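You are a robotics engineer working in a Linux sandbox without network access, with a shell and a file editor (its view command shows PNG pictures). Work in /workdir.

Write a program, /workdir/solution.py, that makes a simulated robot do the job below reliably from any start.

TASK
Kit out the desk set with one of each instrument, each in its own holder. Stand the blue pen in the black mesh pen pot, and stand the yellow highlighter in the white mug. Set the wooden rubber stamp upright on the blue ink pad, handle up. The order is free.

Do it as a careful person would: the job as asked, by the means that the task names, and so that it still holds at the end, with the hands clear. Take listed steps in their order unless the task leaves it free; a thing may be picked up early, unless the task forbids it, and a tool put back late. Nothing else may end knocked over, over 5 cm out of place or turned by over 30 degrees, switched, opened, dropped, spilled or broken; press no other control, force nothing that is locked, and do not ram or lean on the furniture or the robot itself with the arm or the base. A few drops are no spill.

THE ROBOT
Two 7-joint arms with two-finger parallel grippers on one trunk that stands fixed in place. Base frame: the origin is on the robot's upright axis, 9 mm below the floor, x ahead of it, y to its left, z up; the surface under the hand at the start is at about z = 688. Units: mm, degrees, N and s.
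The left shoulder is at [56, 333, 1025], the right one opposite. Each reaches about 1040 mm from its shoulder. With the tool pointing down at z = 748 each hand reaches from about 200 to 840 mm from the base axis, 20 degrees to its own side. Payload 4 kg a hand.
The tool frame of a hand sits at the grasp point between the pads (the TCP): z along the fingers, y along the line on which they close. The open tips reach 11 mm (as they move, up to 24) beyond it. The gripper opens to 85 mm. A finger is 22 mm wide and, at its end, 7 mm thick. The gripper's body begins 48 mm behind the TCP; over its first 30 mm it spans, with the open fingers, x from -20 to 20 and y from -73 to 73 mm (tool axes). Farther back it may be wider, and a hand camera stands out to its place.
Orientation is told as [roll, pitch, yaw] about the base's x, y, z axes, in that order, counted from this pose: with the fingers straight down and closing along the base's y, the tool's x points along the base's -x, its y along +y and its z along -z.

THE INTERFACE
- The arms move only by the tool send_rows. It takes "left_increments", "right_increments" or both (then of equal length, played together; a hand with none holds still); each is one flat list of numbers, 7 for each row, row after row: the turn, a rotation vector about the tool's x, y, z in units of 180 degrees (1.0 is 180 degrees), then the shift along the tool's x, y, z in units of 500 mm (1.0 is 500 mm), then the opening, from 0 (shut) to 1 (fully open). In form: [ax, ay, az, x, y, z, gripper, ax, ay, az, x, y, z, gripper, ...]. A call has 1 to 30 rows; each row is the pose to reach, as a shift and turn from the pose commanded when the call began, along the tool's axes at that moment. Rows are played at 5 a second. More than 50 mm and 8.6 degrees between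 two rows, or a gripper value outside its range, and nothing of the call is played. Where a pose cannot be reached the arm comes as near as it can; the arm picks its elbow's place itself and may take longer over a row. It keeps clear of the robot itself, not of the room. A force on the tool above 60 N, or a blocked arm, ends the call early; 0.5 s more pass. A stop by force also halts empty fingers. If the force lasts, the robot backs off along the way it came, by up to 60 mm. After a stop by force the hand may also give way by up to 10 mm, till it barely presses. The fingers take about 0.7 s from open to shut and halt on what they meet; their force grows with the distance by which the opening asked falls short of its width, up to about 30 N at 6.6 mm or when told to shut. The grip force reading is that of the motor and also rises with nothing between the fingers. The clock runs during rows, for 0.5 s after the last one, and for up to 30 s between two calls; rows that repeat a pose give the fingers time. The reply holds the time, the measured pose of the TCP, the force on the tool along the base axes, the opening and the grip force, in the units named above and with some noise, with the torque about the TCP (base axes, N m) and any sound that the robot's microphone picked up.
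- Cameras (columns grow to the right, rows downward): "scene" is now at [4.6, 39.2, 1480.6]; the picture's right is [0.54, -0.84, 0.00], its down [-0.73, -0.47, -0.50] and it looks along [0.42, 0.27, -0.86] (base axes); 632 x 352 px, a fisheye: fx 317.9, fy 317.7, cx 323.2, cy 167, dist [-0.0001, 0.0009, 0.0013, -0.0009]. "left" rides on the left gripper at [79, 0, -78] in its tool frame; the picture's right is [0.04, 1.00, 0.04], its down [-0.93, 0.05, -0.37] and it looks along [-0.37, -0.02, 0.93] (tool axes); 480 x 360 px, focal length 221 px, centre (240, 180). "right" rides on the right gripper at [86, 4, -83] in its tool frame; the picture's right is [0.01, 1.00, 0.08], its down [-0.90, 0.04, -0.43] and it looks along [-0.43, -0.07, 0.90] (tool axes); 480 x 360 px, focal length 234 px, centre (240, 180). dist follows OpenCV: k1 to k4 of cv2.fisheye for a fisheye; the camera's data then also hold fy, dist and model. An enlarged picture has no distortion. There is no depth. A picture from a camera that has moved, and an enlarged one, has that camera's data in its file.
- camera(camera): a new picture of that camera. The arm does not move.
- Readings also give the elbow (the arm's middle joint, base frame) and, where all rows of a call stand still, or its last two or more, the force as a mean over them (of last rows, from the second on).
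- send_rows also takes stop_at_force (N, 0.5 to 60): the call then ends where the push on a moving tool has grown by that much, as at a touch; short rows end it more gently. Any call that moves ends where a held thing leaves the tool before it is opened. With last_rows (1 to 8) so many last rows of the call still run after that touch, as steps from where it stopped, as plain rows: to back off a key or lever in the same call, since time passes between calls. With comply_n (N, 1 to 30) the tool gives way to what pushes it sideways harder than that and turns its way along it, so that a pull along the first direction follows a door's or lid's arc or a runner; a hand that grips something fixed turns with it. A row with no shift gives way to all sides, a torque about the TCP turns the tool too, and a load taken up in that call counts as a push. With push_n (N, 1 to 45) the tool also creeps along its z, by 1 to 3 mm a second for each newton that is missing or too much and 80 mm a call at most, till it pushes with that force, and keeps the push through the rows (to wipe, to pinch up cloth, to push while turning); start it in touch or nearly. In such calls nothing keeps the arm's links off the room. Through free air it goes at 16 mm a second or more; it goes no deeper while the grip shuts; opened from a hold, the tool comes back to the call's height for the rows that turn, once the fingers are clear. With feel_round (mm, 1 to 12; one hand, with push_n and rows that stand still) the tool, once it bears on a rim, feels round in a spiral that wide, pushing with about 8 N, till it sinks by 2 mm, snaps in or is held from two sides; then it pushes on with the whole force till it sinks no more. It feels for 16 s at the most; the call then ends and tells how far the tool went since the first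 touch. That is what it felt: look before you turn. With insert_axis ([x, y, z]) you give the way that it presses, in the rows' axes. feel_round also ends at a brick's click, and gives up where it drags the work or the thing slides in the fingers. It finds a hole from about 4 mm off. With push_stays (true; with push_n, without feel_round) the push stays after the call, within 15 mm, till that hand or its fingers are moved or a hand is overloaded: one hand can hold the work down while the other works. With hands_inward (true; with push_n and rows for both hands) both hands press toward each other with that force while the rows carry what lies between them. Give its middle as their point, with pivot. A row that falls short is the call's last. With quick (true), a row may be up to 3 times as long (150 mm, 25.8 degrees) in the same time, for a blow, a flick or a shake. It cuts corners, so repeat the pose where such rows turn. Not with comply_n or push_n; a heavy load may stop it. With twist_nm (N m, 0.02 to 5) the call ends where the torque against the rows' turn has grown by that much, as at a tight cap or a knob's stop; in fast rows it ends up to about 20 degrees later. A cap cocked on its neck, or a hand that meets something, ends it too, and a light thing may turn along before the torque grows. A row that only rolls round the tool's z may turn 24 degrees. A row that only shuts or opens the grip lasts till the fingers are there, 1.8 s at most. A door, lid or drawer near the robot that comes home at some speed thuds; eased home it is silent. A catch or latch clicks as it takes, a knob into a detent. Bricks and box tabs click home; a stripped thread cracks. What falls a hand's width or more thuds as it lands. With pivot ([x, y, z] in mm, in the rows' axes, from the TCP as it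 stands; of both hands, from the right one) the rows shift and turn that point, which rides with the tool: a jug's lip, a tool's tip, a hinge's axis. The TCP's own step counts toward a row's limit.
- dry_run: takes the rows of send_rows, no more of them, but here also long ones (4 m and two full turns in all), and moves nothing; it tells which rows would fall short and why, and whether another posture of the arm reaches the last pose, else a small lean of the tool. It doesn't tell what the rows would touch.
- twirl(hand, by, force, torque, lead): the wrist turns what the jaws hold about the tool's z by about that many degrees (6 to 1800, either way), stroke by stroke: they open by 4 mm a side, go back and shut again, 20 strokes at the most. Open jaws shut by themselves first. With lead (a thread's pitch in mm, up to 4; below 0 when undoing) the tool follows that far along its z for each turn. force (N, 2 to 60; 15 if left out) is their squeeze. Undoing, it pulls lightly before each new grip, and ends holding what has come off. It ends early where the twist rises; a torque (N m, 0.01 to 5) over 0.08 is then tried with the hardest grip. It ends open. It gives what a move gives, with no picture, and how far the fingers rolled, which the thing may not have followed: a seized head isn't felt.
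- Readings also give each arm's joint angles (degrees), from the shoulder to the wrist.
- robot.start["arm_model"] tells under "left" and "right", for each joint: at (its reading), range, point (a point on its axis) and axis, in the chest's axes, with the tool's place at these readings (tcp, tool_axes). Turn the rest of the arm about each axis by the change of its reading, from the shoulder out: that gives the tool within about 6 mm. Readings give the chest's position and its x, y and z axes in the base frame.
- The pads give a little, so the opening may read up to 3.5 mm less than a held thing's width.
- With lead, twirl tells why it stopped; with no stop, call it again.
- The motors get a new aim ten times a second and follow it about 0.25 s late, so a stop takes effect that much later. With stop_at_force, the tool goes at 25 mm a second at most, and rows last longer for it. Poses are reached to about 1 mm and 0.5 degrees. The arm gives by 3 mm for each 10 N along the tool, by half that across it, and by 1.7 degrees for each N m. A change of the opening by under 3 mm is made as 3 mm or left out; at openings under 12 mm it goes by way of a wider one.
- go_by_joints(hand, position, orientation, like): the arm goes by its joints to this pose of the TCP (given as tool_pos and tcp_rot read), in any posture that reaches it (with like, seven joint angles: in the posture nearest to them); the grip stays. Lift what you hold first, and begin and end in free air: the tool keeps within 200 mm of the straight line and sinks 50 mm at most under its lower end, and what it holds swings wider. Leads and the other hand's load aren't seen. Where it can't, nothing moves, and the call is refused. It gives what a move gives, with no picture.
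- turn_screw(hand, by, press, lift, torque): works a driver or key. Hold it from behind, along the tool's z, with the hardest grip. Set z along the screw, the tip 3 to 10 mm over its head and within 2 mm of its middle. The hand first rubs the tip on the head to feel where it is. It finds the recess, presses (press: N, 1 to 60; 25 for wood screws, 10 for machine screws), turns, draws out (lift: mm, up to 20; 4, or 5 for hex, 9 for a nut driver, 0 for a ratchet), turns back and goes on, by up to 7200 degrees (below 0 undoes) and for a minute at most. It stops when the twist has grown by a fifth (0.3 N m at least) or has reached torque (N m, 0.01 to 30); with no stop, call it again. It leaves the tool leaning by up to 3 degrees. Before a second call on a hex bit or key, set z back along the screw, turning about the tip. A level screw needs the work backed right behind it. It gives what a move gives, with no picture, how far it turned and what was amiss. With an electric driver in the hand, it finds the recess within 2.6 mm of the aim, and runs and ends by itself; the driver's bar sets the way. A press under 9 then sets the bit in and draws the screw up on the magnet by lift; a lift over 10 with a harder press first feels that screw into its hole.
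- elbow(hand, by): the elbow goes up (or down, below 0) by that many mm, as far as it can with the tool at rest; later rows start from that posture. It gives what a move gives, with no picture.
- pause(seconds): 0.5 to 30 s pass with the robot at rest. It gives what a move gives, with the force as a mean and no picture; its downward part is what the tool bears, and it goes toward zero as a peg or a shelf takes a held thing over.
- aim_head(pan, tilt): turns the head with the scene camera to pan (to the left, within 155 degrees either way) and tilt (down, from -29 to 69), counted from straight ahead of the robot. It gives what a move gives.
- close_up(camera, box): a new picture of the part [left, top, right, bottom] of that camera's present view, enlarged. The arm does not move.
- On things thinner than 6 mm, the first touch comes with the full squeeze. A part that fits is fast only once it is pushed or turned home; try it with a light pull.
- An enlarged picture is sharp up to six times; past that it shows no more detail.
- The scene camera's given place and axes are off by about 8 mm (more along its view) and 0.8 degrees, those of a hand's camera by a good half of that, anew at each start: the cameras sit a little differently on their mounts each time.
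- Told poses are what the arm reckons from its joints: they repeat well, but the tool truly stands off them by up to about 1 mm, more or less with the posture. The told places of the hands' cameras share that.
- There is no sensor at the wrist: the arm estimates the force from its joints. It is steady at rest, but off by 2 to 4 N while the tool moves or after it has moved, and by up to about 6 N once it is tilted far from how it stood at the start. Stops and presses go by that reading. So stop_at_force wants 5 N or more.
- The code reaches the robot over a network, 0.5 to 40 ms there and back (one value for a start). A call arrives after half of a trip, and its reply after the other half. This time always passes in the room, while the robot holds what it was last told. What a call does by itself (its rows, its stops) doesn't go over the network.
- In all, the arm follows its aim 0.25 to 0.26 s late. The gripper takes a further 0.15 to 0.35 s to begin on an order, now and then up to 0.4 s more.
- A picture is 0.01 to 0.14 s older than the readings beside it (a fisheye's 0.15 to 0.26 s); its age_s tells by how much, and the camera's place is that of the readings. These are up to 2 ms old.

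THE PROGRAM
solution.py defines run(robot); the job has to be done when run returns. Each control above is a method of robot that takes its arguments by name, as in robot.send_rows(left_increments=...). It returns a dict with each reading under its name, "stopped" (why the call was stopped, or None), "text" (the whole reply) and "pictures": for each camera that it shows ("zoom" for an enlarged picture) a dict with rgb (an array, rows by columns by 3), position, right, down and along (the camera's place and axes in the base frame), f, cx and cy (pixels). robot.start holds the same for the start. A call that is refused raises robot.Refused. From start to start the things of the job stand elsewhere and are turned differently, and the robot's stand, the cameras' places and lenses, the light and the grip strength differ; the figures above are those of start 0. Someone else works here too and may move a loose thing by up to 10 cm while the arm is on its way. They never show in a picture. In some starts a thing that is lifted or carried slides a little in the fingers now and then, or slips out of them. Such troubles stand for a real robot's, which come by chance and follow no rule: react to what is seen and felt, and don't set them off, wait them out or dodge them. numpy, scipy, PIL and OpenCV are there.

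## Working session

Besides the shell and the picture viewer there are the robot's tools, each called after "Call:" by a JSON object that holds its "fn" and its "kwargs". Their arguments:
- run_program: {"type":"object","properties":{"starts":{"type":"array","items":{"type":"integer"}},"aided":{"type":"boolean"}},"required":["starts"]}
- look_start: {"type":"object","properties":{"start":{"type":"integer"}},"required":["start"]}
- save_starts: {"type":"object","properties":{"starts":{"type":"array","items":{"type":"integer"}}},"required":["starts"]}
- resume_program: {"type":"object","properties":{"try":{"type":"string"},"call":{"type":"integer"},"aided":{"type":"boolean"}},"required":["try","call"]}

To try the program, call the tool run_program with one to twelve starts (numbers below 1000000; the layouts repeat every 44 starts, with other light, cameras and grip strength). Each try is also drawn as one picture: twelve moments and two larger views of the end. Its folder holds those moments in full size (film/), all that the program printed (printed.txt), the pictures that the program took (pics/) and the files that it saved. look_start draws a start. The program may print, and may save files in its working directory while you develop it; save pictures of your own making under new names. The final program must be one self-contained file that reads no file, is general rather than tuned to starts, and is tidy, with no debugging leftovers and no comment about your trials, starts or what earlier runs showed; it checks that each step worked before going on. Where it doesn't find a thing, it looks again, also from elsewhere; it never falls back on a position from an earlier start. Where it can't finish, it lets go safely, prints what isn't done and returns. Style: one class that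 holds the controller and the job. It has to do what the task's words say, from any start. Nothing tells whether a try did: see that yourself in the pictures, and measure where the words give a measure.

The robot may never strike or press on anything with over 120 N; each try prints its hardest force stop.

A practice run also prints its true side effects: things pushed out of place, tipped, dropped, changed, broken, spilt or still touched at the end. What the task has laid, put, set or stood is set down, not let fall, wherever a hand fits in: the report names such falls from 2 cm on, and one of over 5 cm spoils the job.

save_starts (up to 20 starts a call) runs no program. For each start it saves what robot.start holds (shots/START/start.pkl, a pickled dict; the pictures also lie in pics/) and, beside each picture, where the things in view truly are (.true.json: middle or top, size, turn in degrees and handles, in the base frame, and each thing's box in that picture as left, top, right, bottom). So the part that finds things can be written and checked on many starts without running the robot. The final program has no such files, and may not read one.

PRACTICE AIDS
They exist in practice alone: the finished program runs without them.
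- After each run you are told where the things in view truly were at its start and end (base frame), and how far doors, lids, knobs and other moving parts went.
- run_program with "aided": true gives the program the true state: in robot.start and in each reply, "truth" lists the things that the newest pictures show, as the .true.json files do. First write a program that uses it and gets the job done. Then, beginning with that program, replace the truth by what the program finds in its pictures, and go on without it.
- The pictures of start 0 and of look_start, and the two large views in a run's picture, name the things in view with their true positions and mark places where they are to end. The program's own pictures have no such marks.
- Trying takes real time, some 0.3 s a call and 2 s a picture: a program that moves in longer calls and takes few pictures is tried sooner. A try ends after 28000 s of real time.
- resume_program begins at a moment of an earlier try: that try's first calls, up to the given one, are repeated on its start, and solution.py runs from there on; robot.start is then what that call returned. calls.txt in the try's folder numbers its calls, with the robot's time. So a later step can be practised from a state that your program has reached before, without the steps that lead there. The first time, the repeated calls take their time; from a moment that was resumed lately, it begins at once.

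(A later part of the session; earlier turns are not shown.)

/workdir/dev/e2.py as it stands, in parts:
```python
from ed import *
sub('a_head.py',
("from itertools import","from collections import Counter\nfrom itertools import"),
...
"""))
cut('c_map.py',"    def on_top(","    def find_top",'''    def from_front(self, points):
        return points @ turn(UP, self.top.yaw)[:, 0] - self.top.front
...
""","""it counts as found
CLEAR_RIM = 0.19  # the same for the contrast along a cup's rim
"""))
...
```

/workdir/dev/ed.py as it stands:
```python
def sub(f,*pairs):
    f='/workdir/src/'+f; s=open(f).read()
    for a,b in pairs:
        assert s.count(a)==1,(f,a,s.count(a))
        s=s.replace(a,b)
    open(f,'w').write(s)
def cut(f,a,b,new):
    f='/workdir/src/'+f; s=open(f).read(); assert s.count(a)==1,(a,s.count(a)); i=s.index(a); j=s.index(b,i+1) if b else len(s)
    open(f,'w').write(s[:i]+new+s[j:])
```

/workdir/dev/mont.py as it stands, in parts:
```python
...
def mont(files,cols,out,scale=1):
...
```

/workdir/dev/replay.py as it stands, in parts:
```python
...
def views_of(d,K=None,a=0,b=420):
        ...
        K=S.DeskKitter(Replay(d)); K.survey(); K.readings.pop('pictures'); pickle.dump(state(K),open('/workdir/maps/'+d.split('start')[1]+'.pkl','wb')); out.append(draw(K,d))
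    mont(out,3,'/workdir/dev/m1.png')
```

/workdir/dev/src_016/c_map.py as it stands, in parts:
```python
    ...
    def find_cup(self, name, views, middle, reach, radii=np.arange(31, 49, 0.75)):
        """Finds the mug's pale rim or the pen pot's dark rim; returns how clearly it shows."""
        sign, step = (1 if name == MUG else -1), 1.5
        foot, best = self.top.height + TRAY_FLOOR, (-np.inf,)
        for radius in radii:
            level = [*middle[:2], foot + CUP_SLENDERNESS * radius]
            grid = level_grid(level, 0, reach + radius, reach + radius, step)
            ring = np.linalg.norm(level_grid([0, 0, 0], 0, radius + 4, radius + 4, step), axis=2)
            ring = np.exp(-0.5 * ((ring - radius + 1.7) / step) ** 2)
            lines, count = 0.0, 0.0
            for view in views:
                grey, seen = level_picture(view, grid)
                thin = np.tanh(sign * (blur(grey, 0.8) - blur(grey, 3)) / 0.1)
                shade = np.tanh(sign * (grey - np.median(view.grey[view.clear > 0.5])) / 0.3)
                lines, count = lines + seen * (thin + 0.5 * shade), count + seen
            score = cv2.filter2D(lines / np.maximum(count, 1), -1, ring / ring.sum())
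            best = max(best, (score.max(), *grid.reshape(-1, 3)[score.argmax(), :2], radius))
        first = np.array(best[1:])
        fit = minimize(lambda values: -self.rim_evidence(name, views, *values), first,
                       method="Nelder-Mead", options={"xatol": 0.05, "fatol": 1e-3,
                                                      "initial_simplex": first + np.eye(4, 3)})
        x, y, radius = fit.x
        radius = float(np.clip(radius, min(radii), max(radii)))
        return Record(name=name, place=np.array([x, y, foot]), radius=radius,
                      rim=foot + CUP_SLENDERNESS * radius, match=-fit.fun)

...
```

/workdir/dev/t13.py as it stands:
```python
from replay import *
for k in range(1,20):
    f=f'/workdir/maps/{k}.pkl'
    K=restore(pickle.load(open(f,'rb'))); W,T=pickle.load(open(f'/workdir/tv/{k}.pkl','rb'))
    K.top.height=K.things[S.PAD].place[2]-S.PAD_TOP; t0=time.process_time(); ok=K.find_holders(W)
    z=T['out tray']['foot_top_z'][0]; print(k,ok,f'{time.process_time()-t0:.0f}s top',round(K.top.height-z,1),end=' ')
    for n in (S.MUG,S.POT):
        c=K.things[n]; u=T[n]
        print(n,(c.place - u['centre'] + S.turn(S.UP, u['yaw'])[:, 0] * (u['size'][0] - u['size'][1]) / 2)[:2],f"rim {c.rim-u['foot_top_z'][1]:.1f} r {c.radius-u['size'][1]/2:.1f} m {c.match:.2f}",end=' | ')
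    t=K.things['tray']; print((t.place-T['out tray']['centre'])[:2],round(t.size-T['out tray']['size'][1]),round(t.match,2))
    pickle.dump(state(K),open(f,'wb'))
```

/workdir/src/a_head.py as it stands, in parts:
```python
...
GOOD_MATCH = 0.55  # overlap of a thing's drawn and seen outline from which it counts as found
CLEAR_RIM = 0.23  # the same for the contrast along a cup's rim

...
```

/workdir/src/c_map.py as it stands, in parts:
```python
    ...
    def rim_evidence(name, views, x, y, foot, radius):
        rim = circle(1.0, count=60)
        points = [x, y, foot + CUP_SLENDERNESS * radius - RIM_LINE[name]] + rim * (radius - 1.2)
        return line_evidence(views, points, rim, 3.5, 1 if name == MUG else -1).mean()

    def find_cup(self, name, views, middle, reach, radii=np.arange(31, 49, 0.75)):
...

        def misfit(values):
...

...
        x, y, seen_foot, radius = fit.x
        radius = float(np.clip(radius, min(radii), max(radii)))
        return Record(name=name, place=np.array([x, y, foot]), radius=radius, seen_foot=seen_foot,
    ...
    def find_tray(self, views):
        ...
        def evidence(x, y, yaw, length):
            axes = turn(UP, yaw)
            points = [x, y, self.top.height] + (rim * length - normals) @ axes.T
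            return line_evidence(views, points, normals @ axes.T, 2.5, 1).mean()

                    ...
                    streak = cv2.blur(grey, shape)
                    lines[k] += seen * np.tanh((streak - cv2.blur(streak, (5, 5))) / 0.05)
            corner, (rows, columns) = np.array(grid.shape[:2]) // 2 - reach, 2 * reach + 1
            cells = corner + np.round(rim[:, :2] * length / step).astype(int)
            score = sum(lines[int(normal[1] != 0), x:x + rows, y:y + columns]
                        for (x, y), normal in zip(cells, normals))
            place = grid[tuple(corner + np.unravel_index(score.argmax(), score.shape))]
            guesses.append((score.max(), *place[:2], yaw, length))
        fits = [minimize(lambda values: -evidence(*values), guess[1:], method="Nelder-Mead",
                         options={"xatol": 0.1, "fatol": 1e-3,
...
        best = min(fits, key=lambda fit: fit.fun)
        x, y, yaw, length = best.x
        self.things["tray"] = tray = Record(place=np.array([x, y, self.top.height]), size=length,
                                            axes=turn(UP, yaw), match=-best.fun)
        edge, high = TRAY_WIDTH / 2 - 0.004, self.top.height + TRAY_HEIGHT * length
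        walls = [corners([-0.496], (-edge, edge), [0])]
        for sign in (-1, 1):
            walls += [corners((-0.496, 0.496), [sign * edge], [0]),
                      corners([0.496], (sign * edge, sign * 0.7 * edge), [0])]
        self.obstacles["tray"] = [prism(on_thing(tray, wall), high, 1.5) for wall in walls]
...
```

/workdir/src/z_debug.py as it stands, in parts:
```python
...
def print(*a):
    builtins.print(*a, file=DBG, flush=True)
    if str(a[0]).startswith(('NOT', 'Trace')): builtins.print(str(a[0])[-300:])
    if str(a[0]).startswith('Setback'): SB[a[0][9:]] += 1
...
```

```bash
cd /workdir/dev && python3 - <<'E'
from ed import *
cut('c_map.py','''        fits = [minimize(lambda values: -evidence''','''        x, y, yaw, length = best.x''','''        fits = [minimize(lambda values: -evidence(*values), guess[1:], method="Nelder-Mead",
                         options={"xatol": 0.1, "fatol": 1e-3,
                                  "initial_simplex": guess[1:] + np.eye(5, 4) * probe})
                for guess in sorted(guesses)[-8:] for probe in ([2, 2, 1, 4], [-3, -3, -1, -4])]
        best = min(fits, key=lambda fit: fit.fun)
''')
sub('c_map.py',('''        fit = minimize(lambda values: -self.rim_evidence(name, views, *values), first,
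                       method="Nelder-Mead", options={"xatol": 0.05, "fatol": 1e-3,
                                                      "initial_simplex": first + np.eye(5, 4)})
''','''
        def misfit(values):
            return (values[2] - foot) ** 2 / 3000 - self.rim_evidence(name, views, *values)

        fit = minimize(misfit, first, method="Nelder-Mead",
                       options={"xatol": 0.05, "fatol": 1e-3, "initial_simplex": first + np.eye(5, 4)})
'''))
sub('a_head.py',("CLEAR_RIM = 0.19","CLEAR_RIM = 0.23"))
E
python3 t13.py | cut -d'|' -f3 | tr '\n' ';'; ./mk.sh
```

```text
 [0.9 0.9] 0 0.4; [-0.5  0.5] -3 0.37; [-0.2 -0.3] 0 0.36; [-0.9 -0.3] -2 0.45; [-0.2  0.6] -1 0.54; [0.4 0.1] 0 0.56; [-0.3  0.9] 0 0.53; [0.9 0.2] 0 0.6; [0.2 0.1] -3 0.43; [-0.6  0.1] -2 0.51; [-0.6 -1.1] -2 0.37; [-1.4  0. ] -2 0.43; [-0.2  0. ] -2 0.5; [-0.4  0.8] -2 0.5; [0.  0.8] -2 0.43; [ 0.2 -0.5] -1 0.39; [0.8 1.3] 0 0.31; [ 0.1 -1.3] 0 0.38; [-0.7  0.7] -2 0.37;1875 solution.py
```

Call:
{"fn": "run_program", "kwargs": {"starts": [11,12,13,14,16,17,19,20,21,22,23,24], "aided": true}}

```text
start 11: the program ran to its end; ended at 726 s after 572 calls; force stops 0; side effects: none; picture: runs/017_start11/film.png
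truly, at the start (base frame, mm): pen middle [506.0, 156.0, 795.0], turned 150.0 degrees; pen pot middle [477.0, -38.0, 846.0], turned 96.0 degrees; highlighter middle [425.0, -424.0, 798.0], turned -93.0 degrees; mug middle [601.0, -17.0, 843.0], turned 96.0 degrees; rubber stamp middle [487.0, 418.0, 832.0], turned -161.0 degrees; ink pad top [603.0, -208.0, 811.0], turned 96.0 degrees; out tray middle [556.0, -132.0, 827.0], turned -174.0 degrees; ink pad middle [565.0, -212.0, 804.0], turned 96.0 degrees; sponge middle [410.0, 370.0, 807.0]; surface cleaner trigger middle [525.0, 566.0, 1031.0], turned to -0.0 degrees (shut 0.0, open 20.0)
truly, at the end (base frame, mm): pen middle [473.0, -13.0, 870.0], turned 103.0 degrees; pen pot middle [477.0, -38.0, 846.0], turned 96.0 degrees; highlighter middle [599.0, -18.0, 862.0], turned 105.0 degrees; mug middle [601.0, -17.0, 843.0], turned 96.0 degrees; rubber stamp middle [601.0, -207.0, 852.0], turned -84.0 degrees; ink pad top [603.0, -208.0, 811.0], turned 96.0 degrees; surface cleaner trigger middle [525.0, 566.0, 1031.0], turned to -0.0 degrees (shut 0.0, open 20.0); surface cleaner middle [558.0, 545.0, 934.0], turned -32.0 degrees; sponge middle [410.0, 370.0, 807.0]
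truly, parts that move: surface cleaner trigger turns from 0 (shut) to 20 (open) degrees: -0 at the start, -0 to -0 on the way, -0 at the end
{'the stamp has slipped from the fingers': 1, 'the highlighter has slipped from the fingers': 3}

start 12: the program ran to its end; ended at 1007 s after 763 calls; force stops 0; side effects: none; picture: runs/017_start12/film.png
truly, at the start (base frame, mm): pen middle [596.0, 241.0, 670.0], turned 170.0 degrees; pen pot middle [658.0, 82.0, 713.0], turned 98.0 degrees; highlighter middle [652.0, -274.0, 673.0], turned -175.0 degrees; mug middle [751.0, 100.0, 710.0], turned 99.0 degrees; rubber stamp middle [746.0, 304.0, 702.0], turned 115.0 degrees; ink pad top [758.0, -43.0, 682.0], turned 96.0 degrees
truly, at the end (base frame, mm): pen middle [659.0, 105.0, 734.0], turned 90.0 degrees; pen pot middle [658.0, 82.0, 713.0], turned 98.0 degrees; highlighter middle [756.0, 67.0, 728.0], turned -77.0 degrees; mug middle [751.0, 100.0, 710.0], turned 99.0 degrees; rubber stamp middle [757.0, -43.0, 718.0], turned -83.0 degrees; ink pad top [758.0, -43.0, 682.0], turned 96.0 degrees; surface cleaner trigger middle [692.0, 601.0, 873.0], turned to -0.0 degrees (shut 0.0, open 20.0)
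truly, parts that move: surface cleaner trigger turns from 0 (shut) to 20 (open) degrees: -0 at the start, -0 to -0 on the way, -0 at the end; middle stationery cupboard door turns from 0 (shut) to 108 (open) degrees: 0 at the start, 0 to 0 on the way, 0 at the end; right stationery cupboard door turns from 0 (shut) to 108 (open) degrees: 0 at the start, 0 to 0 on the way, 0 at the end; left stationery cupboard door turns from 0 (shut) to 108 (open) degrees: 0 at the start, 0 to 0 on the way, 0 at the end
{'the stamp has slipped from the fingers': 3, 'the stamp is no longer where it was': 1, 'there is no clear way for the arm': 1, 'there is no way to set the stamp down as it is held': 1}

start 13: the program ran to its end; ended at 364 s after 331 calls; force stops 0; side effects: none; picture: runs/017_start13/film.png
truly, at the start (base frame, mm): pen middle [350.0, 234.0, 759.0], turned 171.0 degrees; pen pot middle [384.0, 17.0, 806.0], turned 90.0 degrees; highlighter middle [321.0, -356.0, 762.0], turned 170.0 degrees; mug middle [492.0, 24.0, 803.0], turned 90.0 degrees; rubber stamp middle [497.0, 212.0, 794.0], turned 83.0 degrees; ink pad top [481.0, -141.0, 773.0], turned 90.0 degrees; ink pad middle [442.0, -140.0, 766.0], turned 90.0 degrees; out tray middle [442.0, -72.0, 786.0], turned 180.0 degrees; surface cleaner trigger middle [482.0, 581.0, 985.0], turned to -0.0 degrees (shut 0.0, open 20.0)
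truly, at the end (base frame, mm): pen middle [405.0, 36.0, 831.0], turned -141.0 degrees; pen pot middle [384.0, 17.0, 806.0], turned 90.0 degrees; highlighter middle [508.0, -3.0, 822.0], turned 150.0 degrees; mug middle [492.0, 24.0, 803.0], turned 90.0 degrees; rubber stamp middle [475.0, -140.0, 813.0], turned 91.0 degrees; ink pad top [481.0, -141.0, 773.0], turned 90.0 degrees; surface cleaner trigger middle [482.0, 581.0, 985.0], turned to -0.0 degrees (shut 0.0, open 20.0); surface cleaner middle [518.0, 567.0, 892.0], turned -21.0 degrees; magazine file middle [456.0, -698.0, 909.0], turned -57.0 degrees
truly, parts that move: surface cleaner trigger turns from 0 (shut) to 20 (open) degrees: -0 at the start, -0 to -0 on the way, -0 at the end
{'the pen has slipped from the fingers': 1}

start 14: the program ran to its end; ended at 382 s after 348 calls; force stops 0; side effects: none; picture: runs/017_start14/film.png
truly, at the start (base frame, mm): pen middle [654.0, 354.0, 770.0], turned 101.0 degrees; pen pot middle [462.0, 125.0, 821.0], turned 92.0 degrees; highlighter middle [436.0, -444.0, 773.0], turned 48.0 degrees; mug middle [569.0, 137.0, 815.0], turned 92.0 degrees; rubber stamp middle [410.0, 330.0, 805.0], turned -160.0 degrees; ink pad top [563.0, -27.0, 784.0], turned 92.0 degrees; out tray middle [525.0, 40.0, 797.0], turned -178.0 degrees; ink pad middle [528.0, -29.0, 778.0], turned 92.0 degrees
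truly, at the end (base frame, mm): pen middle [456.0, 98.0, 848.0], turned -105.0 degrees; pen pot middle [462.0, 125.0, 821.0], turned 92.0 degrees; highlighter middle [569.0, 140.0, 836.0], turned 93.0 degrees; mug middle [569.0, 137.0, 815.0], turned 92.0 degrees; rubber stamp middle [563.0, -26.0, 825.0], turned -88.0 degrees; ink pad top [563.0, -27.0, 784.0], turned 92.0 degrees; surface cleaner trigger middle [513.0, 727.0, 998.0], turned to -0.0 degrees (shut 0.0, open 20.0); magazine file middle [456.0, -655.0, 921.0], turned -93.0 degrees; surface cleaner middle [506.0, 690.0, 905.0], turned -100.0 degrees; sponge middle [454.0, 513.0, 782.0]
truly, parts that move: surface cleaner trigger turns from 0 (shut) to 20 (open) degrees: -0 at the start, -0 to -0 on the way, -0 at the end; right stationery cupboard door turns from 0 (shut) to 108 (open) degrees: 0 at the start, 0 to 0 on the way, 0 at the end

start 16: the program ran to its end; ended at 552 s after 535 calls; force stops 0; side effects: none; picture: runs/017_start16/film.png
truly, at the start (base frame, mm): pen middle [401.0, 154.0, 711.0], turned 157.0 degrees; pen pot middle [396.0, -26.0, 760.0], turned 84.0 degrees; highlighter middle [304.0, -399.0, 714.0], turned 163.0 degrees; mug middle [507.0, -35.0, 753.0], turned 86.0 degrees; rubber stamp middle [519.0, 130.0, 743.0], turned 86.0 degrees; ink pad top [472.0, -203.0, 723.0], turned 83.0 degrees; ink pad middle [438.0, -199.0, 717.0], turned 83.0 degrees; out tray middle [446.0, -127.0, 740.0], turned 173.0 degrees
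truly, at the end (base frame, mm): pen middle [419.0, -42.0, 785.0], turned 140.0 degrees; pen pot middle [398.0, -27.0, 760.0], turned 84.0 degrees; highlighter middle [507.0, -56.0, 766.0], turned -99.0 degrees; mug middle [507.0, -35.0, 753.0], turned 86.0 degrees; rubber stamp middle [475.0, -199.0, 760.0], turned 85.0 degrees; ink pad top [472.0, -203.0, 723.0], turned 83.0 degrees; surface cleaner trigger middle [560.0, 483.0, 922.0], turned to -0.0 degrees (shut 0.0, open 20.0)
truly, parts that move: surface cleaner trigger turns from 0 (shut) to 20 (open) degrees: -0 at the start, -0 to -0 on the way, -0 at the end; right stationery cupboard door turns from 0 (shut) to 108 (open) degrees: 0 at the start, 0 to 0 on the way, 0 at the end
{'the stamp does not go down into its place': 1, 'the highlighter is no longer where it was': 1, 'the highlighter has slipped from the fingers': 1}

start 17: the program ran to its end; ended at 1222 s after 914 calls; force stops 0; side effects: none; picture: runs/017_start17/film.png
truly, at the start (base frame, mm): pen middle [569.0, 150.0, 792.0], turned -111.0 degrees; pen pot middle [429.0, -47.0, 842.0], turned 91.0 degrees; highlighter middle [425.0, -571.0, 795.0], turned 38.0 degrees; mug middle [548.0, -38.0, 841.0], turned 91.0 degrees; rubber stamp middle [452.0, 317.0, 828.0], turned -1.0 degrees; ink pad top [533.0, -219.0, 805.0], turned 91.0 degrees; ink pad middle [496.0, -220.0, 799.0], turned 91.0 degrees; out tray middle [495.0, -144.0, 822.0], turned -179.0 degrees
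truly, at the end (base frame, mm): pen middle [456.0, -43.0, 867.0], turned -161.0 degrees; pen pot middle [430.0, -47.0, 842.0], turned 91.0 degrees; highlighter middle [548.0, -35.0, 863.0], turned -98.0 degrees; mug middle [548.0, -38.0, 841.0], turned 91.0 degrees; rubber stamp middle [533.0, -220.0, 847.0], turned 92.0 degrees; ink pad top [534.0, -219.0, 805.0], turned 91.0 degrees; surface cleaner trigger middle [508.0, 777.0, 1027.0], turned to -0.0 degrees (shut 0.0, open 20.0); magazine file middle [502.0, -641.0, 943.0], turned -50.0 degrees; surface cleaner middle [521.0, 740.0, 931.0], turned -71.0 degrees; sponge middle [431.0, 526.0, 804.0]
truly, parts that move: surface cleaner trigger turns from 0 (shut) to 20 (open) degrees: -0 at the start, -0 to -0 on the way, -0 at the end; middle stationery cupboard door turns from 0 (shut) to 108 (open) degrees: 0 at the start, 0 to 0 on the way, 0 at the end; right stationery cupboard door turns from 0 (shut) to 108 (open) degrees: 0 at the start, 0 to 0 on the way, 0 at the end
{'the stamp has slipped from the fingers': 2, "something is in the fingers' way at the stamp": 1, 'the pen is no longer where it was': 1, 'the pen has slipped from the fingers': 2, 'there is no way to set the stamp down as it is held': 1}

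start 19: the program ran to its end; ended at 578 s after 475 calls; force stops 0; side effects: none; picture: runs/017_start19/film.png
truly, at the start (base frame, mm): pen middle [485.0, 473.0, 749.0], turned 121.0 degrees; pen pot middle [452.0, 108.0, 800.0], turned 105.0 degrees; highlighter middle [582.0, -263.0, 752.0], turned 33.0 degrees; mug middle [559.0, 144.0, 796.0], turned 105.0 degrees; rubber stamp middle [321.0, 293.0, 783.0], turned -168.0 degrees; ink pad top [588.0, -25.0, 762.0], turned 105.0 degrees; sponge middle [361.0, 476.0, 760.0]; surface cleaner middle [529.0, 647.0, 882.0], turned -123.0 degrees; ink pad middle [554.0, -35.0, 756.0], turned 105.0 degrees; out tray middle [535.0, 34.0, 777.0], turned -165.0 degrees
truly, at the end (base frame, mm): pen middle [446.0, 79.0, 827.0], turned 70.0 degrees; pen pot middle [452.0, 107.0, 800.0], turned 105.0 degrees; highlighter middle [562.0, 148.0, 817.0], turned -88.0 degrees; mug middle [559.0, 145.0, 796.0], turned 105.0 degrees; rubber stamp middle [586.0, -24.0, 802.0], turned 105.0 degrees; ink pad top [588.0, -25.0, 762.0], turned 105.0 degrees; surface cleaner trigger middle [549.0, 679.0, 975.0], turned to -0.0 degrees (shut 0.0, open 20.0); surface cleaner middle [529.0, 647.0, 882.0], turned -123.0 degrees
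truly, parts that move: surface cleaner trigger turns from 0 (shut) to 20 (open) degrees: -0 at the start, -0 to -0 on the way, -0 at the end; left stationery cupboard door turns from 0 (shut) to 108 (open) degrees: 0 at the start, 0 to 0 on the way, 0 at the end
{'the highlighter is no longer where it was': 1, 'it found no way there; nothing moved': 2}

start 20: the program ran to its end; ended at 353 s after 322 calls; force stops 0; side effects: none; picture: runs/017_start20/film.png
truly, at the start (base frame, mm): pen middle [295.0, 160.0, 706.0], turned 113.0 degrees; pen pot middle [466.0, 12.0, 751.0], turned 94.0 degrees; highlighter middle [350.0, -230.0, 710.0], turned 107.0 degrees; mug middle [573.0, 27.0, 752.0], turned 94.0 degrees; rubber stamp middle [410.0, 159.0, 738.0], turned 123.0 degrees; ink pad top [568.0, -138.0, 718.0], turned 94.0 degrees; ink pad middle [535.0, -140.0, 713.0], turned 94.0 degrees; out tray middle [530.0, -72.0, 733.0], turned -176.0 degrees; sponge middle [376.0, 410.0, 717.0]; surface cleaner middle [426.0, 527.0, 829.0], turned -74.0 degrees
truly, at the end (base frame, mm): pen middle [490.0, 2.0, 774.0], turned 158.0 degrees; pen pot middle [467.0, 12.0, 751.0], turned 93.0 degrees; highlighter middle [579.0, 29.0, 773.0], turned -106.0 degrees; mug middle [573.0, 27.0, 752.0], turned 94.0 degrees; rubber stamp middle [568.0, -139.0, 755.0], turned 94.0 degrees; ink pad top [569.0, -138.0, 718.0], turned 94.0 degrees; surface cleaner trigger middle [416.0, 560.0, 915.0], turned to -0.0 degrees (shut 0.0, open 20.0); surface cleaner middle [426.0, 527.0, 829.0], turned -74.0 degrees
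truly, parts that move: surface cleaner trigger turns from 0 (shut) to 20 (open) degrees: -0 at the start, -0 to -0 on the way, -0 at the end; middle stationery cupboard door turns from 0 (shut) to 108 (open) degrees: 0 at the start, 0 to 0 on the way, 0 at the end

start 21: the program ran to its end; ended at 624 s after 495 calls; force stops 0; side effects: none; picture: runs/017_start21/film.png
truly, at the start (base frame, mm): pen middle [442.0, -125.0, 710.0], turned 160.0 degrees; pen pot middle [449.0, -264.0, 759.0], turned 90.0 degrees; highlighter middle [605.0, -600.0, 713.0], turned -39.0 degrees; mug middle [561.0, -257.0, 755.0], turned 90.0 degrees; rubber stamp middle [596.0, 77.0, 742.0], turned -103.0 degrees; ink pad top [545.0, -428.0, 721.0], turned 90.0 degrees; magazine file middle [551.0, -790.0, 865.0], turned -113.0 degrees; ink pad middle [511.0, -428.0, 716.0], turned 90.0 degrees; out tray middle [510.0, -356.0, 738.0], turned -180.0 degrees
truly, at the end (base frame, mm): pen middle [472.0, -274.0, 784.0], turned -23.0 degrees; pen pot middle [449.0, -264.0, 759.0], turned 90.0 degrees; highlighter middle [553.0, -291.0, 775.0], turned -112.0 degrees; mug middle [561.0, -257.0, 755.0], turned 90.0 degrees; rubber stamp middle [544.0, -429.0, 759.0], turned -89.0 degrees; ink pad top [545.0, -428.0, 721.0], turned 90.0 degrees; surface cleaner trigger middle [557.0, 532.0, 921.0], turned to -0.0 degrees (shut 0.0, open 20.0); surface cleaner middle [550.0, 498.0, 834.0], turned -102.0 degrees
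truly, parts that move: surface cleaner trigger turns from 0 (shut) to 20 (open) degrees: -0 at the start, -0 to -0 on the way, -0 at the end; right stationery cupboard door turns from 0 (shut) to 108 (open) degrees: 0 at the start, 0 to 0 on the way, 0 at the end; middle stationery cupboard door turns from 0 (shut) to 108 (open) degrees: 0 at the start, 0 to 0 on the way, 0 at the end
{'the highlighter has slipped from the fingers': 3}

start 22: the program ran to its end; ended at 588 s after 510 calls; force stops 0; side effects: none; picture: runs/017_start22/film.png
truly, at the start (base frame, mm): pen middle [393.0, 408.0, 773.0], turned 76.0 degrees; pen pot middle [495.0, 158.0, 824.0], turned 73.0 degrees; highlighter middle [327.0, -39.0, 777.0], turned -108.0 degrees; mug middle [604.0, 133.0, 822.0], turned 73.0 degrees; rubber stamp middle [554.0, 434.0, 809.0], turned 89.0 degrees; ink pad top [545.0, -27.0, 785.0], turned 73.0 degrees; ink pad middle [506.0, -15.0, 780.0], turned 73.0 degrees; out tray middle [526.0, 53.0, 801.0], turned 163.0 degrees; sponge middle [482.0, 486.0, 785.0]; surface cleaner trigger middle [560.0, 696.0, 1005.0], turned to -0.0 degrees (shut 0.0, open 20.0); surface cleaner middle [553.0, 658.0, 910.0], turned -100.0 degrees
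truly, at the end (base frame, mm): pen middle [538.0, 159.0, 848.0], turned 6.0 degrees; pen pot middle [489.0, 157.0, 824.0], turned 74.0 degrees; highlighter middle [594.0, 97.0, 842.0], turned -102.0 degrees; mug middle [605.0, 133.0, 822.0], turned 73.0 degrees; rubber stamp middle [548.0, -29.0, 826.0], turned 68.0 degrees; ink pad top [545.0, -27.0, 785.0], turned 73.0 degrees; surface cleaner trigger middle [560.0, 696.0, 1005.0], turned to -0.0 degrees (shut 0.0, open 20.0); surface cleaner middle [553.0, 658.0, 910.0], turned -100.0 degrees; sponge middle [482.0, 486.0, 785.0]
truly, parts that move: surface cleaner trigger turns from 0 (shut) to 20 (open) degrees: -0 at the start, -0 to -0 on the way, -0 at the end; middle stationery cupboard door turns from 0 (shut) to 108 (open) degrees: 0 at the start, 0 to 0 on the way, 0 at the end; left stationery cupboard door turns from 0 (shut) to 108 (open) degrees: 0 at the start, 0 to 0 on the way, 0 at the end
{'the highlighter has slipped from the fingers': 1}

start 23: the program did not end by itself; ended at 68 s after 100 calls; force stops 0; side effects: none; picture: runs/017_start23/film.png
truly, at the start (base frame, mm): pen middle [621.0, 321.0, 774.0], turned -6.0 degrees; pen pot middle [579.0, 189.0, 828.0], turned 84.0 degrees; highlighter middle [433.0, -340.0, 777.0], turned -73.0 degrees; mug middle [703.0, 185.0, 824.0], turned 84.0 degrees; rubber stamp middle [884.0, 353.0, 809.0], turned -79.0 degrees; ink pad top [665.0, 0.0, 786.0], turned 84.0 degrees
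truly, at the end (base frame, mm): pen middle [621.0, 321.0, 774.0], turned -6.0 degrees; pen pot middle [579.0, 189.0, 828.0], turned 84.0 degrees; highlighter middle [433.0, -340.0, 777.0], turned -73.0 degrees; mug middle [703.0, 185.0, 824.0], turned 84.0 degrees; rubber stamp middle [884.0, 353.0, 809.0], turned -79.0 degrees; ink pad top [665.0, 0.0, 786.0], turned 84.0 degrees; surface cleaner trigger middle [700.0, 684.0, 1006.0], turned to -0.0 degrees (shut 0.0, open 20.0); magazine file middle [626.0, -714.0, 928.0], turned -96.0 degrees
truly, parts that move: surface cleaner trigger turns from 0 (shut) to 20 (open) degrees: -0 at the start, -0 to -0 on the way, -0 at the end

start 24: the program ran to its end; ended at 340 s after 324 calls; force stops 0; side effects: none; picture: runs/017_start24/film.png
truly, at the start (base frame, mm): pen middle [641.0, 480.0, 790.0], turned -32.0 degrees; pen pot middle [461.0, 289.0, 844.0], turned 82.0 degrees; highlighter middle [416.0, -262.0, 793.0], turned 31.0 degrees; mug middle [577.0, 281.0, 837.0], turned 82.0 degrees; rubber stamp middle [530.0, 667.0, 826.0], turned -21.0 degrees; ink pad top [540.0, 107.0, 804.0], turned 82.0 degrees; ink pad middle [501.0, 112.0, 797.0], turned 82.0 degrees; out tray middle [511.0, 186.0, 819.0], turned 172.0 degrees; surface cleaner trigger middle [450.0, 773.0, 1024.0], turned to -0.0 degrees (shut 0.0, open 20.0); sponge middle [434.0, 537.0, 802.0]; surface cleaner middle [487.0, 760.0, 928.0], turned -19.0 degrees
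truly, at the end (base frame, mm): pen middle [469.0, 317.0, 872.0], turned -107.0 degrees; pen pot middle [461.0, 289.0, 844.0], turned 82.0 degrees; highlighter middle [578.0, 283.0, 858.0], turned 80.0 degrees; mug middle [577.0, 281.0, 837.0], turned 82.0 degrees; rubber stamp middle [541.0, 108.0, 845.0], turned -97.0 degrees; ink pad top [540.0, 107.0, 804.0], turned 82.0 degrees; surface cleaner trigger middle [450.0, 773.0, 1024.0], turned to -0.0 degrees (shut 0.0, open 20.0); magazine file middle [594.0, -631.0, 942.0], turned -88.0 degrees; sponge middle [434.0, 537.0, 802.0]; surface cleaner middle [487.0, 760.0, 928.0], turned -19.0 degrees
truly, parts that move: surface cleaner trigger turns from 0 (shut) to 20 (open) degrees: -0 at the start, -0 to -0 on the way, -0 at the end
```

```bash
cd /workdir && cat runs/017_start23/printed.txt; cat runs/017_start23/dbg.txt; tail -3 runs/017_start23/calls.txt | cut -c1-200; dmesg 2>/dev/null | tail -5; free -m; for d in runs/017_*; do echo $d; grep -E 'find_in_cup|find_on_pad' $d/dbg.txt | tail -3 | sed 's/.*s) //' | cut -c1-120 | awk '{print $1, $(NF-3), $(NF-2), $(NF-1), $NF}' | tr '\n' ';'; echo; done
```

```text
   posture off [16.1 -0.2 16.5  0.  -0.3  0.7  0.2] [-42.3   1.8   0.   87.8 -24.1  66.1  47.4]
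   posture off [14.  -0.7 13.4  0.6  0.5 -0.5 -0.7] [-46.6  -1.3   0.   88.1 -20.7  74.3  48.9]
98 66.4 s go_by_joints
99 68.2 s go_by_joints
100 68.2 s close_up
               total        used        free      shared  buff/cache   available
Mem:            3983         366        3104          13         751        3616
Swap:              0           0           0
runs/017_start11
stamp tilt 0['scene', 'left', 'right'];highlighter -174 tilt 103['scene', 'right',;pen tilt 73['scene', 'right', 'left'];
runs/017_start12
stamp tilt 0['scene', 'left', 'right'];highlighter tilt 77['scene', 'left', 'ri;pen tilt 77['scene', 'left', 'right'];
runs/017_start13
stamp tilt 0['scene', 'left', 'right'];highlighter tilt 76['scene', 'left', 'rig;pen tilt 84['scene', 'right', 'left'];
runs/017_start14
stamp tilt 0['scene', 'left', 'right'];highlighter tilt 76['scene', 'right', 'left;pen tilt 78['scene', 'left', 'right'];
runs/017_start16
stamp tilt 0['scene', 'right', 'left'];highlighter tilt 61['scene', 'left', 'ri;pen tilt 76['scene', 'left', 'right'];
runs/017_start17
stamp tilt 0['scene', 'right', 'left'];highlighter tilt 77['scene', 'right', 'lef;pen tilt 102['scene', 'right', 'left'];
runs/017_start19
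stamp tilt 0['scene', 'right', 'left'];highlighter tilt 77['scene', 'right', 'lef;pen tilt 78['scene', 'left', 'right'];
runs/017_start20
stamp tilt 0['scene', 'left', 'right'];highlighter tilt 77['scene', 'right', 'le;pen tilt 78['scene', 'left', 'right'];
runs/017_start21
stamp tilt 0['scene', 'right', 'left'];highlighter 169 tilt 75['scene', 'right',;pen tilt 75['scene', 'right', 'left'];
runs/017_start22
NONE['right', NONE['right', 'right', 'left', 'left'];NONE['left', NONE['left', 'left', 'right', 'right'];pen 93['left', 'left', 'left', 'l;
runs/017_start23

runs/017_start24
stamp tilt 0['scene', 'right', 'left'];highlighter tilt 77['scene', 'right', 'lef;pen tilt 78['scene', 'right', 'left'];
```

View /workdir/runs/017_start22/film.png

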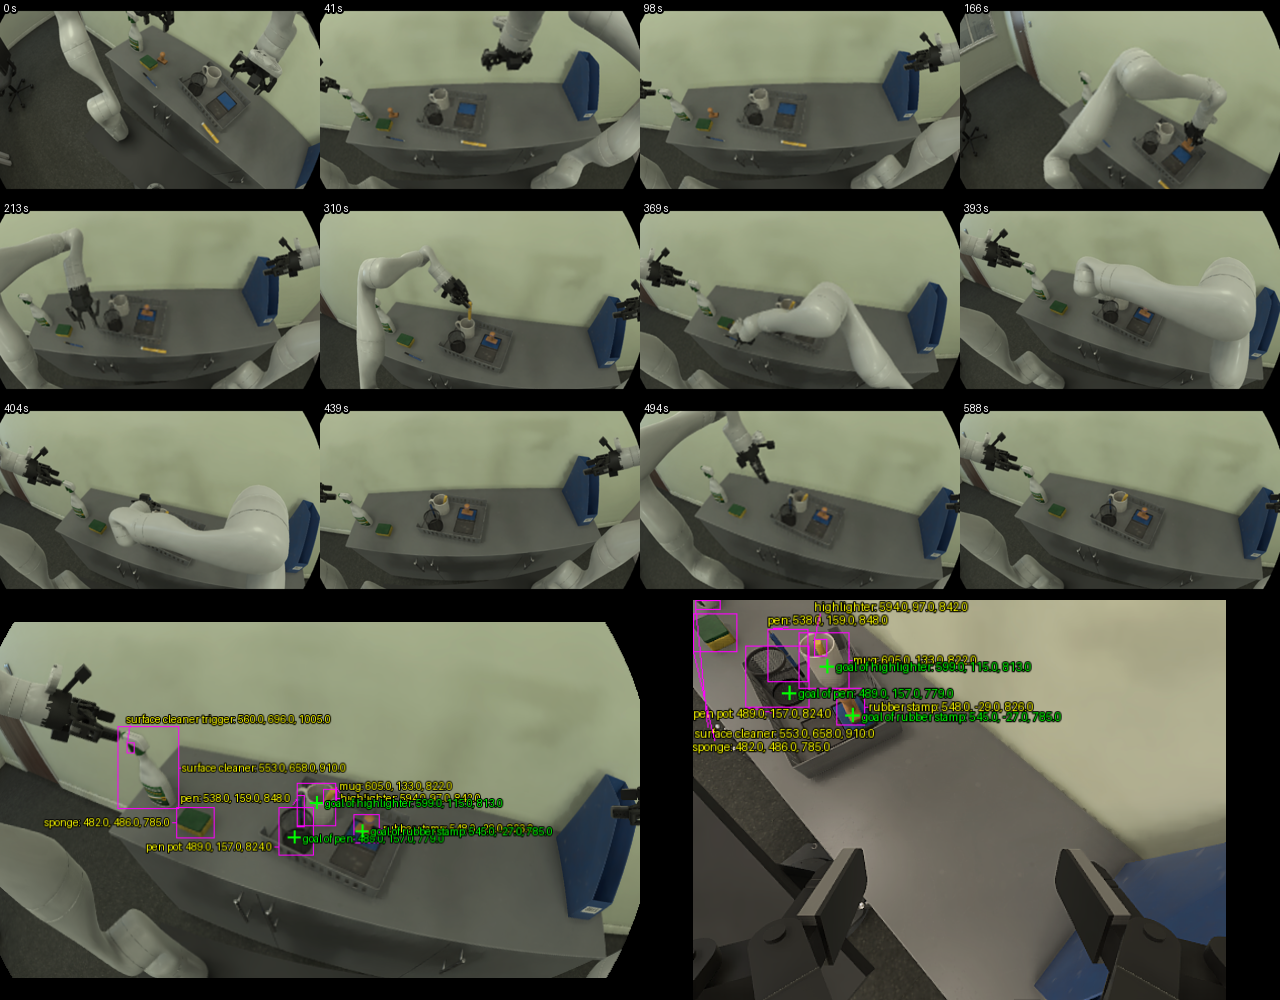

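```bash
cd /workdir && cut -c1-215 runs/017_start22/dbg.txt | grep -v 'posture off' | awk 'NR<12 || /pen/ || /descend/ || /follow_holder/|| /mug/' | tail -60
```

```text
#126 t127 find_cup(1.0s) mug [597.8 114.9 772. ] r 41.0 m 0.87 ERR [-0.4  1.1  1.1] n4
#126 t127 find_cup(0.2s) mug [597.8 115.  771.7] r 41.0 m 0.87 ERR [-0.4  1.1  0.8] n4
#126 t127 find_cup(0.6s) pen pot [496.2 157.1 771.7] r 42.6 m 0.44 ERR [ 1.2 -0.9 -1.1] n4
#126 t127 find_loose(0.6s) stamp [554.3 433.2 809.3] yaw 89 zz 1.00 sz 84 m 0.88 ERR [ 0.3 -0.8  0.3] dyaw 0 tilt 0
#126 t127 find_loose(0.2s) highlighter [327.  -40.  775.9] yaw -108 zz 1.00 sz 126 m 0.91 ERR [-0.  -1.  -1.1] dyaw 0 tilt 0
#126 t127 find_loose(0.3s) pen [392.  407.6 772.7] yaw 76 zz 1.00 sz 152 m 0.84 ERR [-1.  -0.4 -0.3] dyaw -0 tilt 0
#126 t127 survey(20.5s) {'height': np.float64(767.4696327435063), 'yaw': np.float64(-5.5), 'front': np.float64(298.0), 'back': np.float64(774.0)} tray [526.2  52.7 767.5] 348 m 0.50 clutter [358, 36, 341] ink pad [5
#126 t127 plan(1.7s) stamp left cost 12.8 gripcost 0.0 pitch -0 open 55 aside False q [-12.  33.   0.  86.   0.  61.  27.]
#130 t144 follow(0.1s) stamp [551.8 433.5 809.3] yaw 91 zz 1.00 sz 84 m 0.84 ERR [-2.2 -0.5  0.3] dyaw 2 tilt 0
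#132 t146 follow(0.0s) stamp [552.  433.5 809.3] yaw 91 zz 1.00 sz 84 m 0.83 ERR [-2.  -0.5  0.3] dyaw 2 tilt 0
#134 t147 follow(0.0s) stamp [552.4 433.6 809.3] yaw 90 zz 1.00 sz 84 m 0.83 ERR [-1.6 -0.4  0.3] dyaw 1 tilt 0
#136 t152 descend(0.0s) 0.3 F [0.1, -0.6, -0.8] False
#158 t170 follow_holder(0.1s) True ink pad [548.7 -28.4 783.8] yaw 73 zz 1.00 sz 98 m 0.79 ERR [ 3.7 -1.4 -1.2] dyaw -0 tilt None
#169 t174 follow_holder(0.1s) True ink pad [548.1 -28.1 783.8] yaw 73 zz 1.00 sz 98 m 0.71 ERR [ 3.1 -1.1 -1.2] dyaw 0 tilt None
#174 t184 descend(0.0s) 5.0 F [-0.3, 1.0, -0.9] True
#186 t200 plan(1.7s) highlighter left cost 36.1 gripcost 1.5 pitch 49 open 39 aside False q [  73.   59.    0.   57.   22.   99. -149.]
#200 t231 descend(0.0s) -1.2 F [-1.7, -1.3, 1.7] True
#219 t262 plan(1.3s) highlighter left cost 34.4 gripcost 2.4 pitch 56 open 39 aside False q [  73.   59.    0.   53.   19.   97. -148.]
#233 t293 descend(0.0s) -1.5 F [-0.3, 0.0, 2.3] True
#256 t312 find_cup(0.0s) mug [598.6 114.8 771.7] r 41.0 m 0.79 ERR [-0.5  0.9  0.8] n2
#256 t312 follow_holder(0.0s) True 
#267 t316 find_cup(0.0s) mug [598.7 114.5 771.7] r 41.0 m 0.78 ERR [-0.5  0.7  0.8] n3
#267 t316 follow_holder(0.0s) True 
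#270 t326 descend(0.0s) 2.7 F [0.2, 0.3, 0.2] True
#282 t346 plan(1.4s) pen right cost 21.5 gripcost 0.9 pitch 56 open 32 aside False q [ 62.  49.   0.  74. -19.  24.  29.]
#289 t359 follow(0.0s) pen [391.6 408.3 772.7] yaw 76 zz 1.00 sz 152 m 0.91 ERR [-1.4  0.3 -0.3] dyaw -0 tilt 0
#291 t361 follow(0.0s) pen [391.2 407.6 772.7] yaw 76 zz 1.00 sz 152 m 0.92 ERR [-1.8 -0.4 -0.3] dyaw 0 tilt 0
#293 t364 follow(0.0s) pen [391.5 408.  772.7] yaw 76 zz 1.00 sz 152 m 0.89 ERR [-1.5 -0.  -0.3] dyaw 0 tilt 0
#294 t369 descend(0.0s) -1.3 F [0.0, 0.0, 1.1] True
#296 t370 follow(0.0s) pen [391.4 407.8 772.7] yaw 76 zz 1.00 sz 152 m 0.91 ERR [-1.6 -0.2 -0.3] dyaw 0 tilt 0
#303 t376 inspect_hold(0.3s) gap 12.8 held [36.8 -1.9 52.7] pitch 57.3 pen [389.8 409.  846.2] yaw 77 zz 1.00 sz 152 m 0.88 ERR [-1.2 -0.  -1.8] dyaw -0 tilt 2
#312 t387 inspect_hold(0.3s) gap 12.8 held [47.3 -2.3 44.9] pitch 57.8 pen [509.9 156.6 984.3] yaw -179 zz 0.20 sz 152 m 0.39 ERR [-10.1  -1.4  -2.7] dyaw 2 tilt 80
#316 t389 find_cup(0.0s) pen pot [496.  157.4 771.7] r 42.6 m 0.63 ERR [-0.   0.4 -1.1] n2
#316 t389 follow_holder(0.0s) True 
#322 t392 inspect_hold(0.3s) gap 12.8 held [48.  -2.5 39.5] pitch 70.2 pen [518.9 157.3 971.7] yaw -179 zz 0.39 sz 152 m 0.40 ERR [-15.1  -1.7   0.7] dyaw 3 tilt 81
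#326 t393 find_cup(0.0s) pen pot [496.  157.6 771.7] r 42.6 m 0.60 ERR [-0.   0.6 -1.1] n2
#326 t393 follow_holder(0.0s) True 
#332 t396 inspect_hold(0.3s) gap 12.8 held [48.  -2.5 39.5] pitch 70.2 pen [518.7 157.2 997. ] yaw -179 zz 0.39 sz 152 m 0.40 ERR [-15.3  -1.8   1. ] dyaw 2 tilt 81
#338 t400 inspect_hold(0.3s) gap 12.8 held [48.  -2.5 39.5] pitch 70.2 pen [522.8 156.7 986.3] yaw -179 zz 0.19 sz 152 m 0.40 ERR [-15.2  -2.3  -2.7] dyaw 169 tilt 93
#342 t401 find_cup(0.0s) pen pot [495.6 158.  771.7] r 42.6 m 0.61 ERR [-0.4  1.  -1.1] n2
#342 t401 follow_holder(0.0s) True 
#348 t404 inspect_hold(0.3s) gap 12.8 held [48.  -2.5 39.5] pitch 70.2 pen [523.3 158.  968.9] yaw 180 zz 0.19 sz 152 m 0.40 ERR [-14.7  -1.   -3.1] dyaw 169 tilt 94
#352 t406 find_cup(0.0s) pen pot [495.7 157.8 771.7] r 42.6 m 0.60 ERR [-0.3  0.8 -1.1] n2
#352 t406 follow_holder(0.0s) True 
   !!! moved pen pot [-5.  0.  0.] 0
   !!! moved pen pot [-2.  0.  0.] 1
#355 t417 descend(0.0s) -5.2 F [-1.3, 1.1, 0.4] True
#372 t437 find_in_cup(0.5s) pen [533.2 157.  842.8] yaw -138 zz 0.03 sz 152 m 0.54 ERR [-4.8 -2.  -5.2] dyaw -144 tilt 93['scene', 'right', 'left']
#406 t481 find_loose(0.0s) pen NONE
#428 t527 find_loose(0.0s) pen NONE
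#510 t588 find_in_cup(0.5s) pen [532.7 153.4 843.4] yaw -108 zz 0.06 sz 152 m 0.44 ERR [-5.3 -5.6 -4.6] dyaw -114 tilt 93['left', 'left', 'left', 'left']
Done: highlighter to the mug
Done: pen to the pen pot
```

```bash
cd /workdir/dev && python3 replay.py 017_start{20,21,22,24} && python3 - <<'E'
from replay import *
K,V=views_of('017_start22',a=297,b=350)
W=[v for v in V if not v.plain]
print([(v.i,v.camera) for v in W])
def im(v):
    i=cv2.resize(v.rgb[...,::-1],(360,270)); cv2.putText(i,f'{v.i} {v.camera}',(5,20),0,.6,(0,255,255)); return i
mont([im(v) for v in W[:16]],4,'/workdir/dev/m1.png')
E
```

```text
[(299, 'left'), (300, 'right'), (303, 'scene'), (308, 'left'), (309, 'right'), (312, 'scene'), (313, 'left'), (316, 'scene'), (318, 'left'), (319, 'right'), (322, 'scene'), (323, 'left'), (326, 'scene'), (328, 'left'), (329, 'right'), (332, 'scene'), (334, 'left'), (335, 'right'), (338, 'scene'), (339, 'left'), (342, 'scene'), (344, 'left'), (345, 'right'), (348, 'scene'), (349, 'left')]
```

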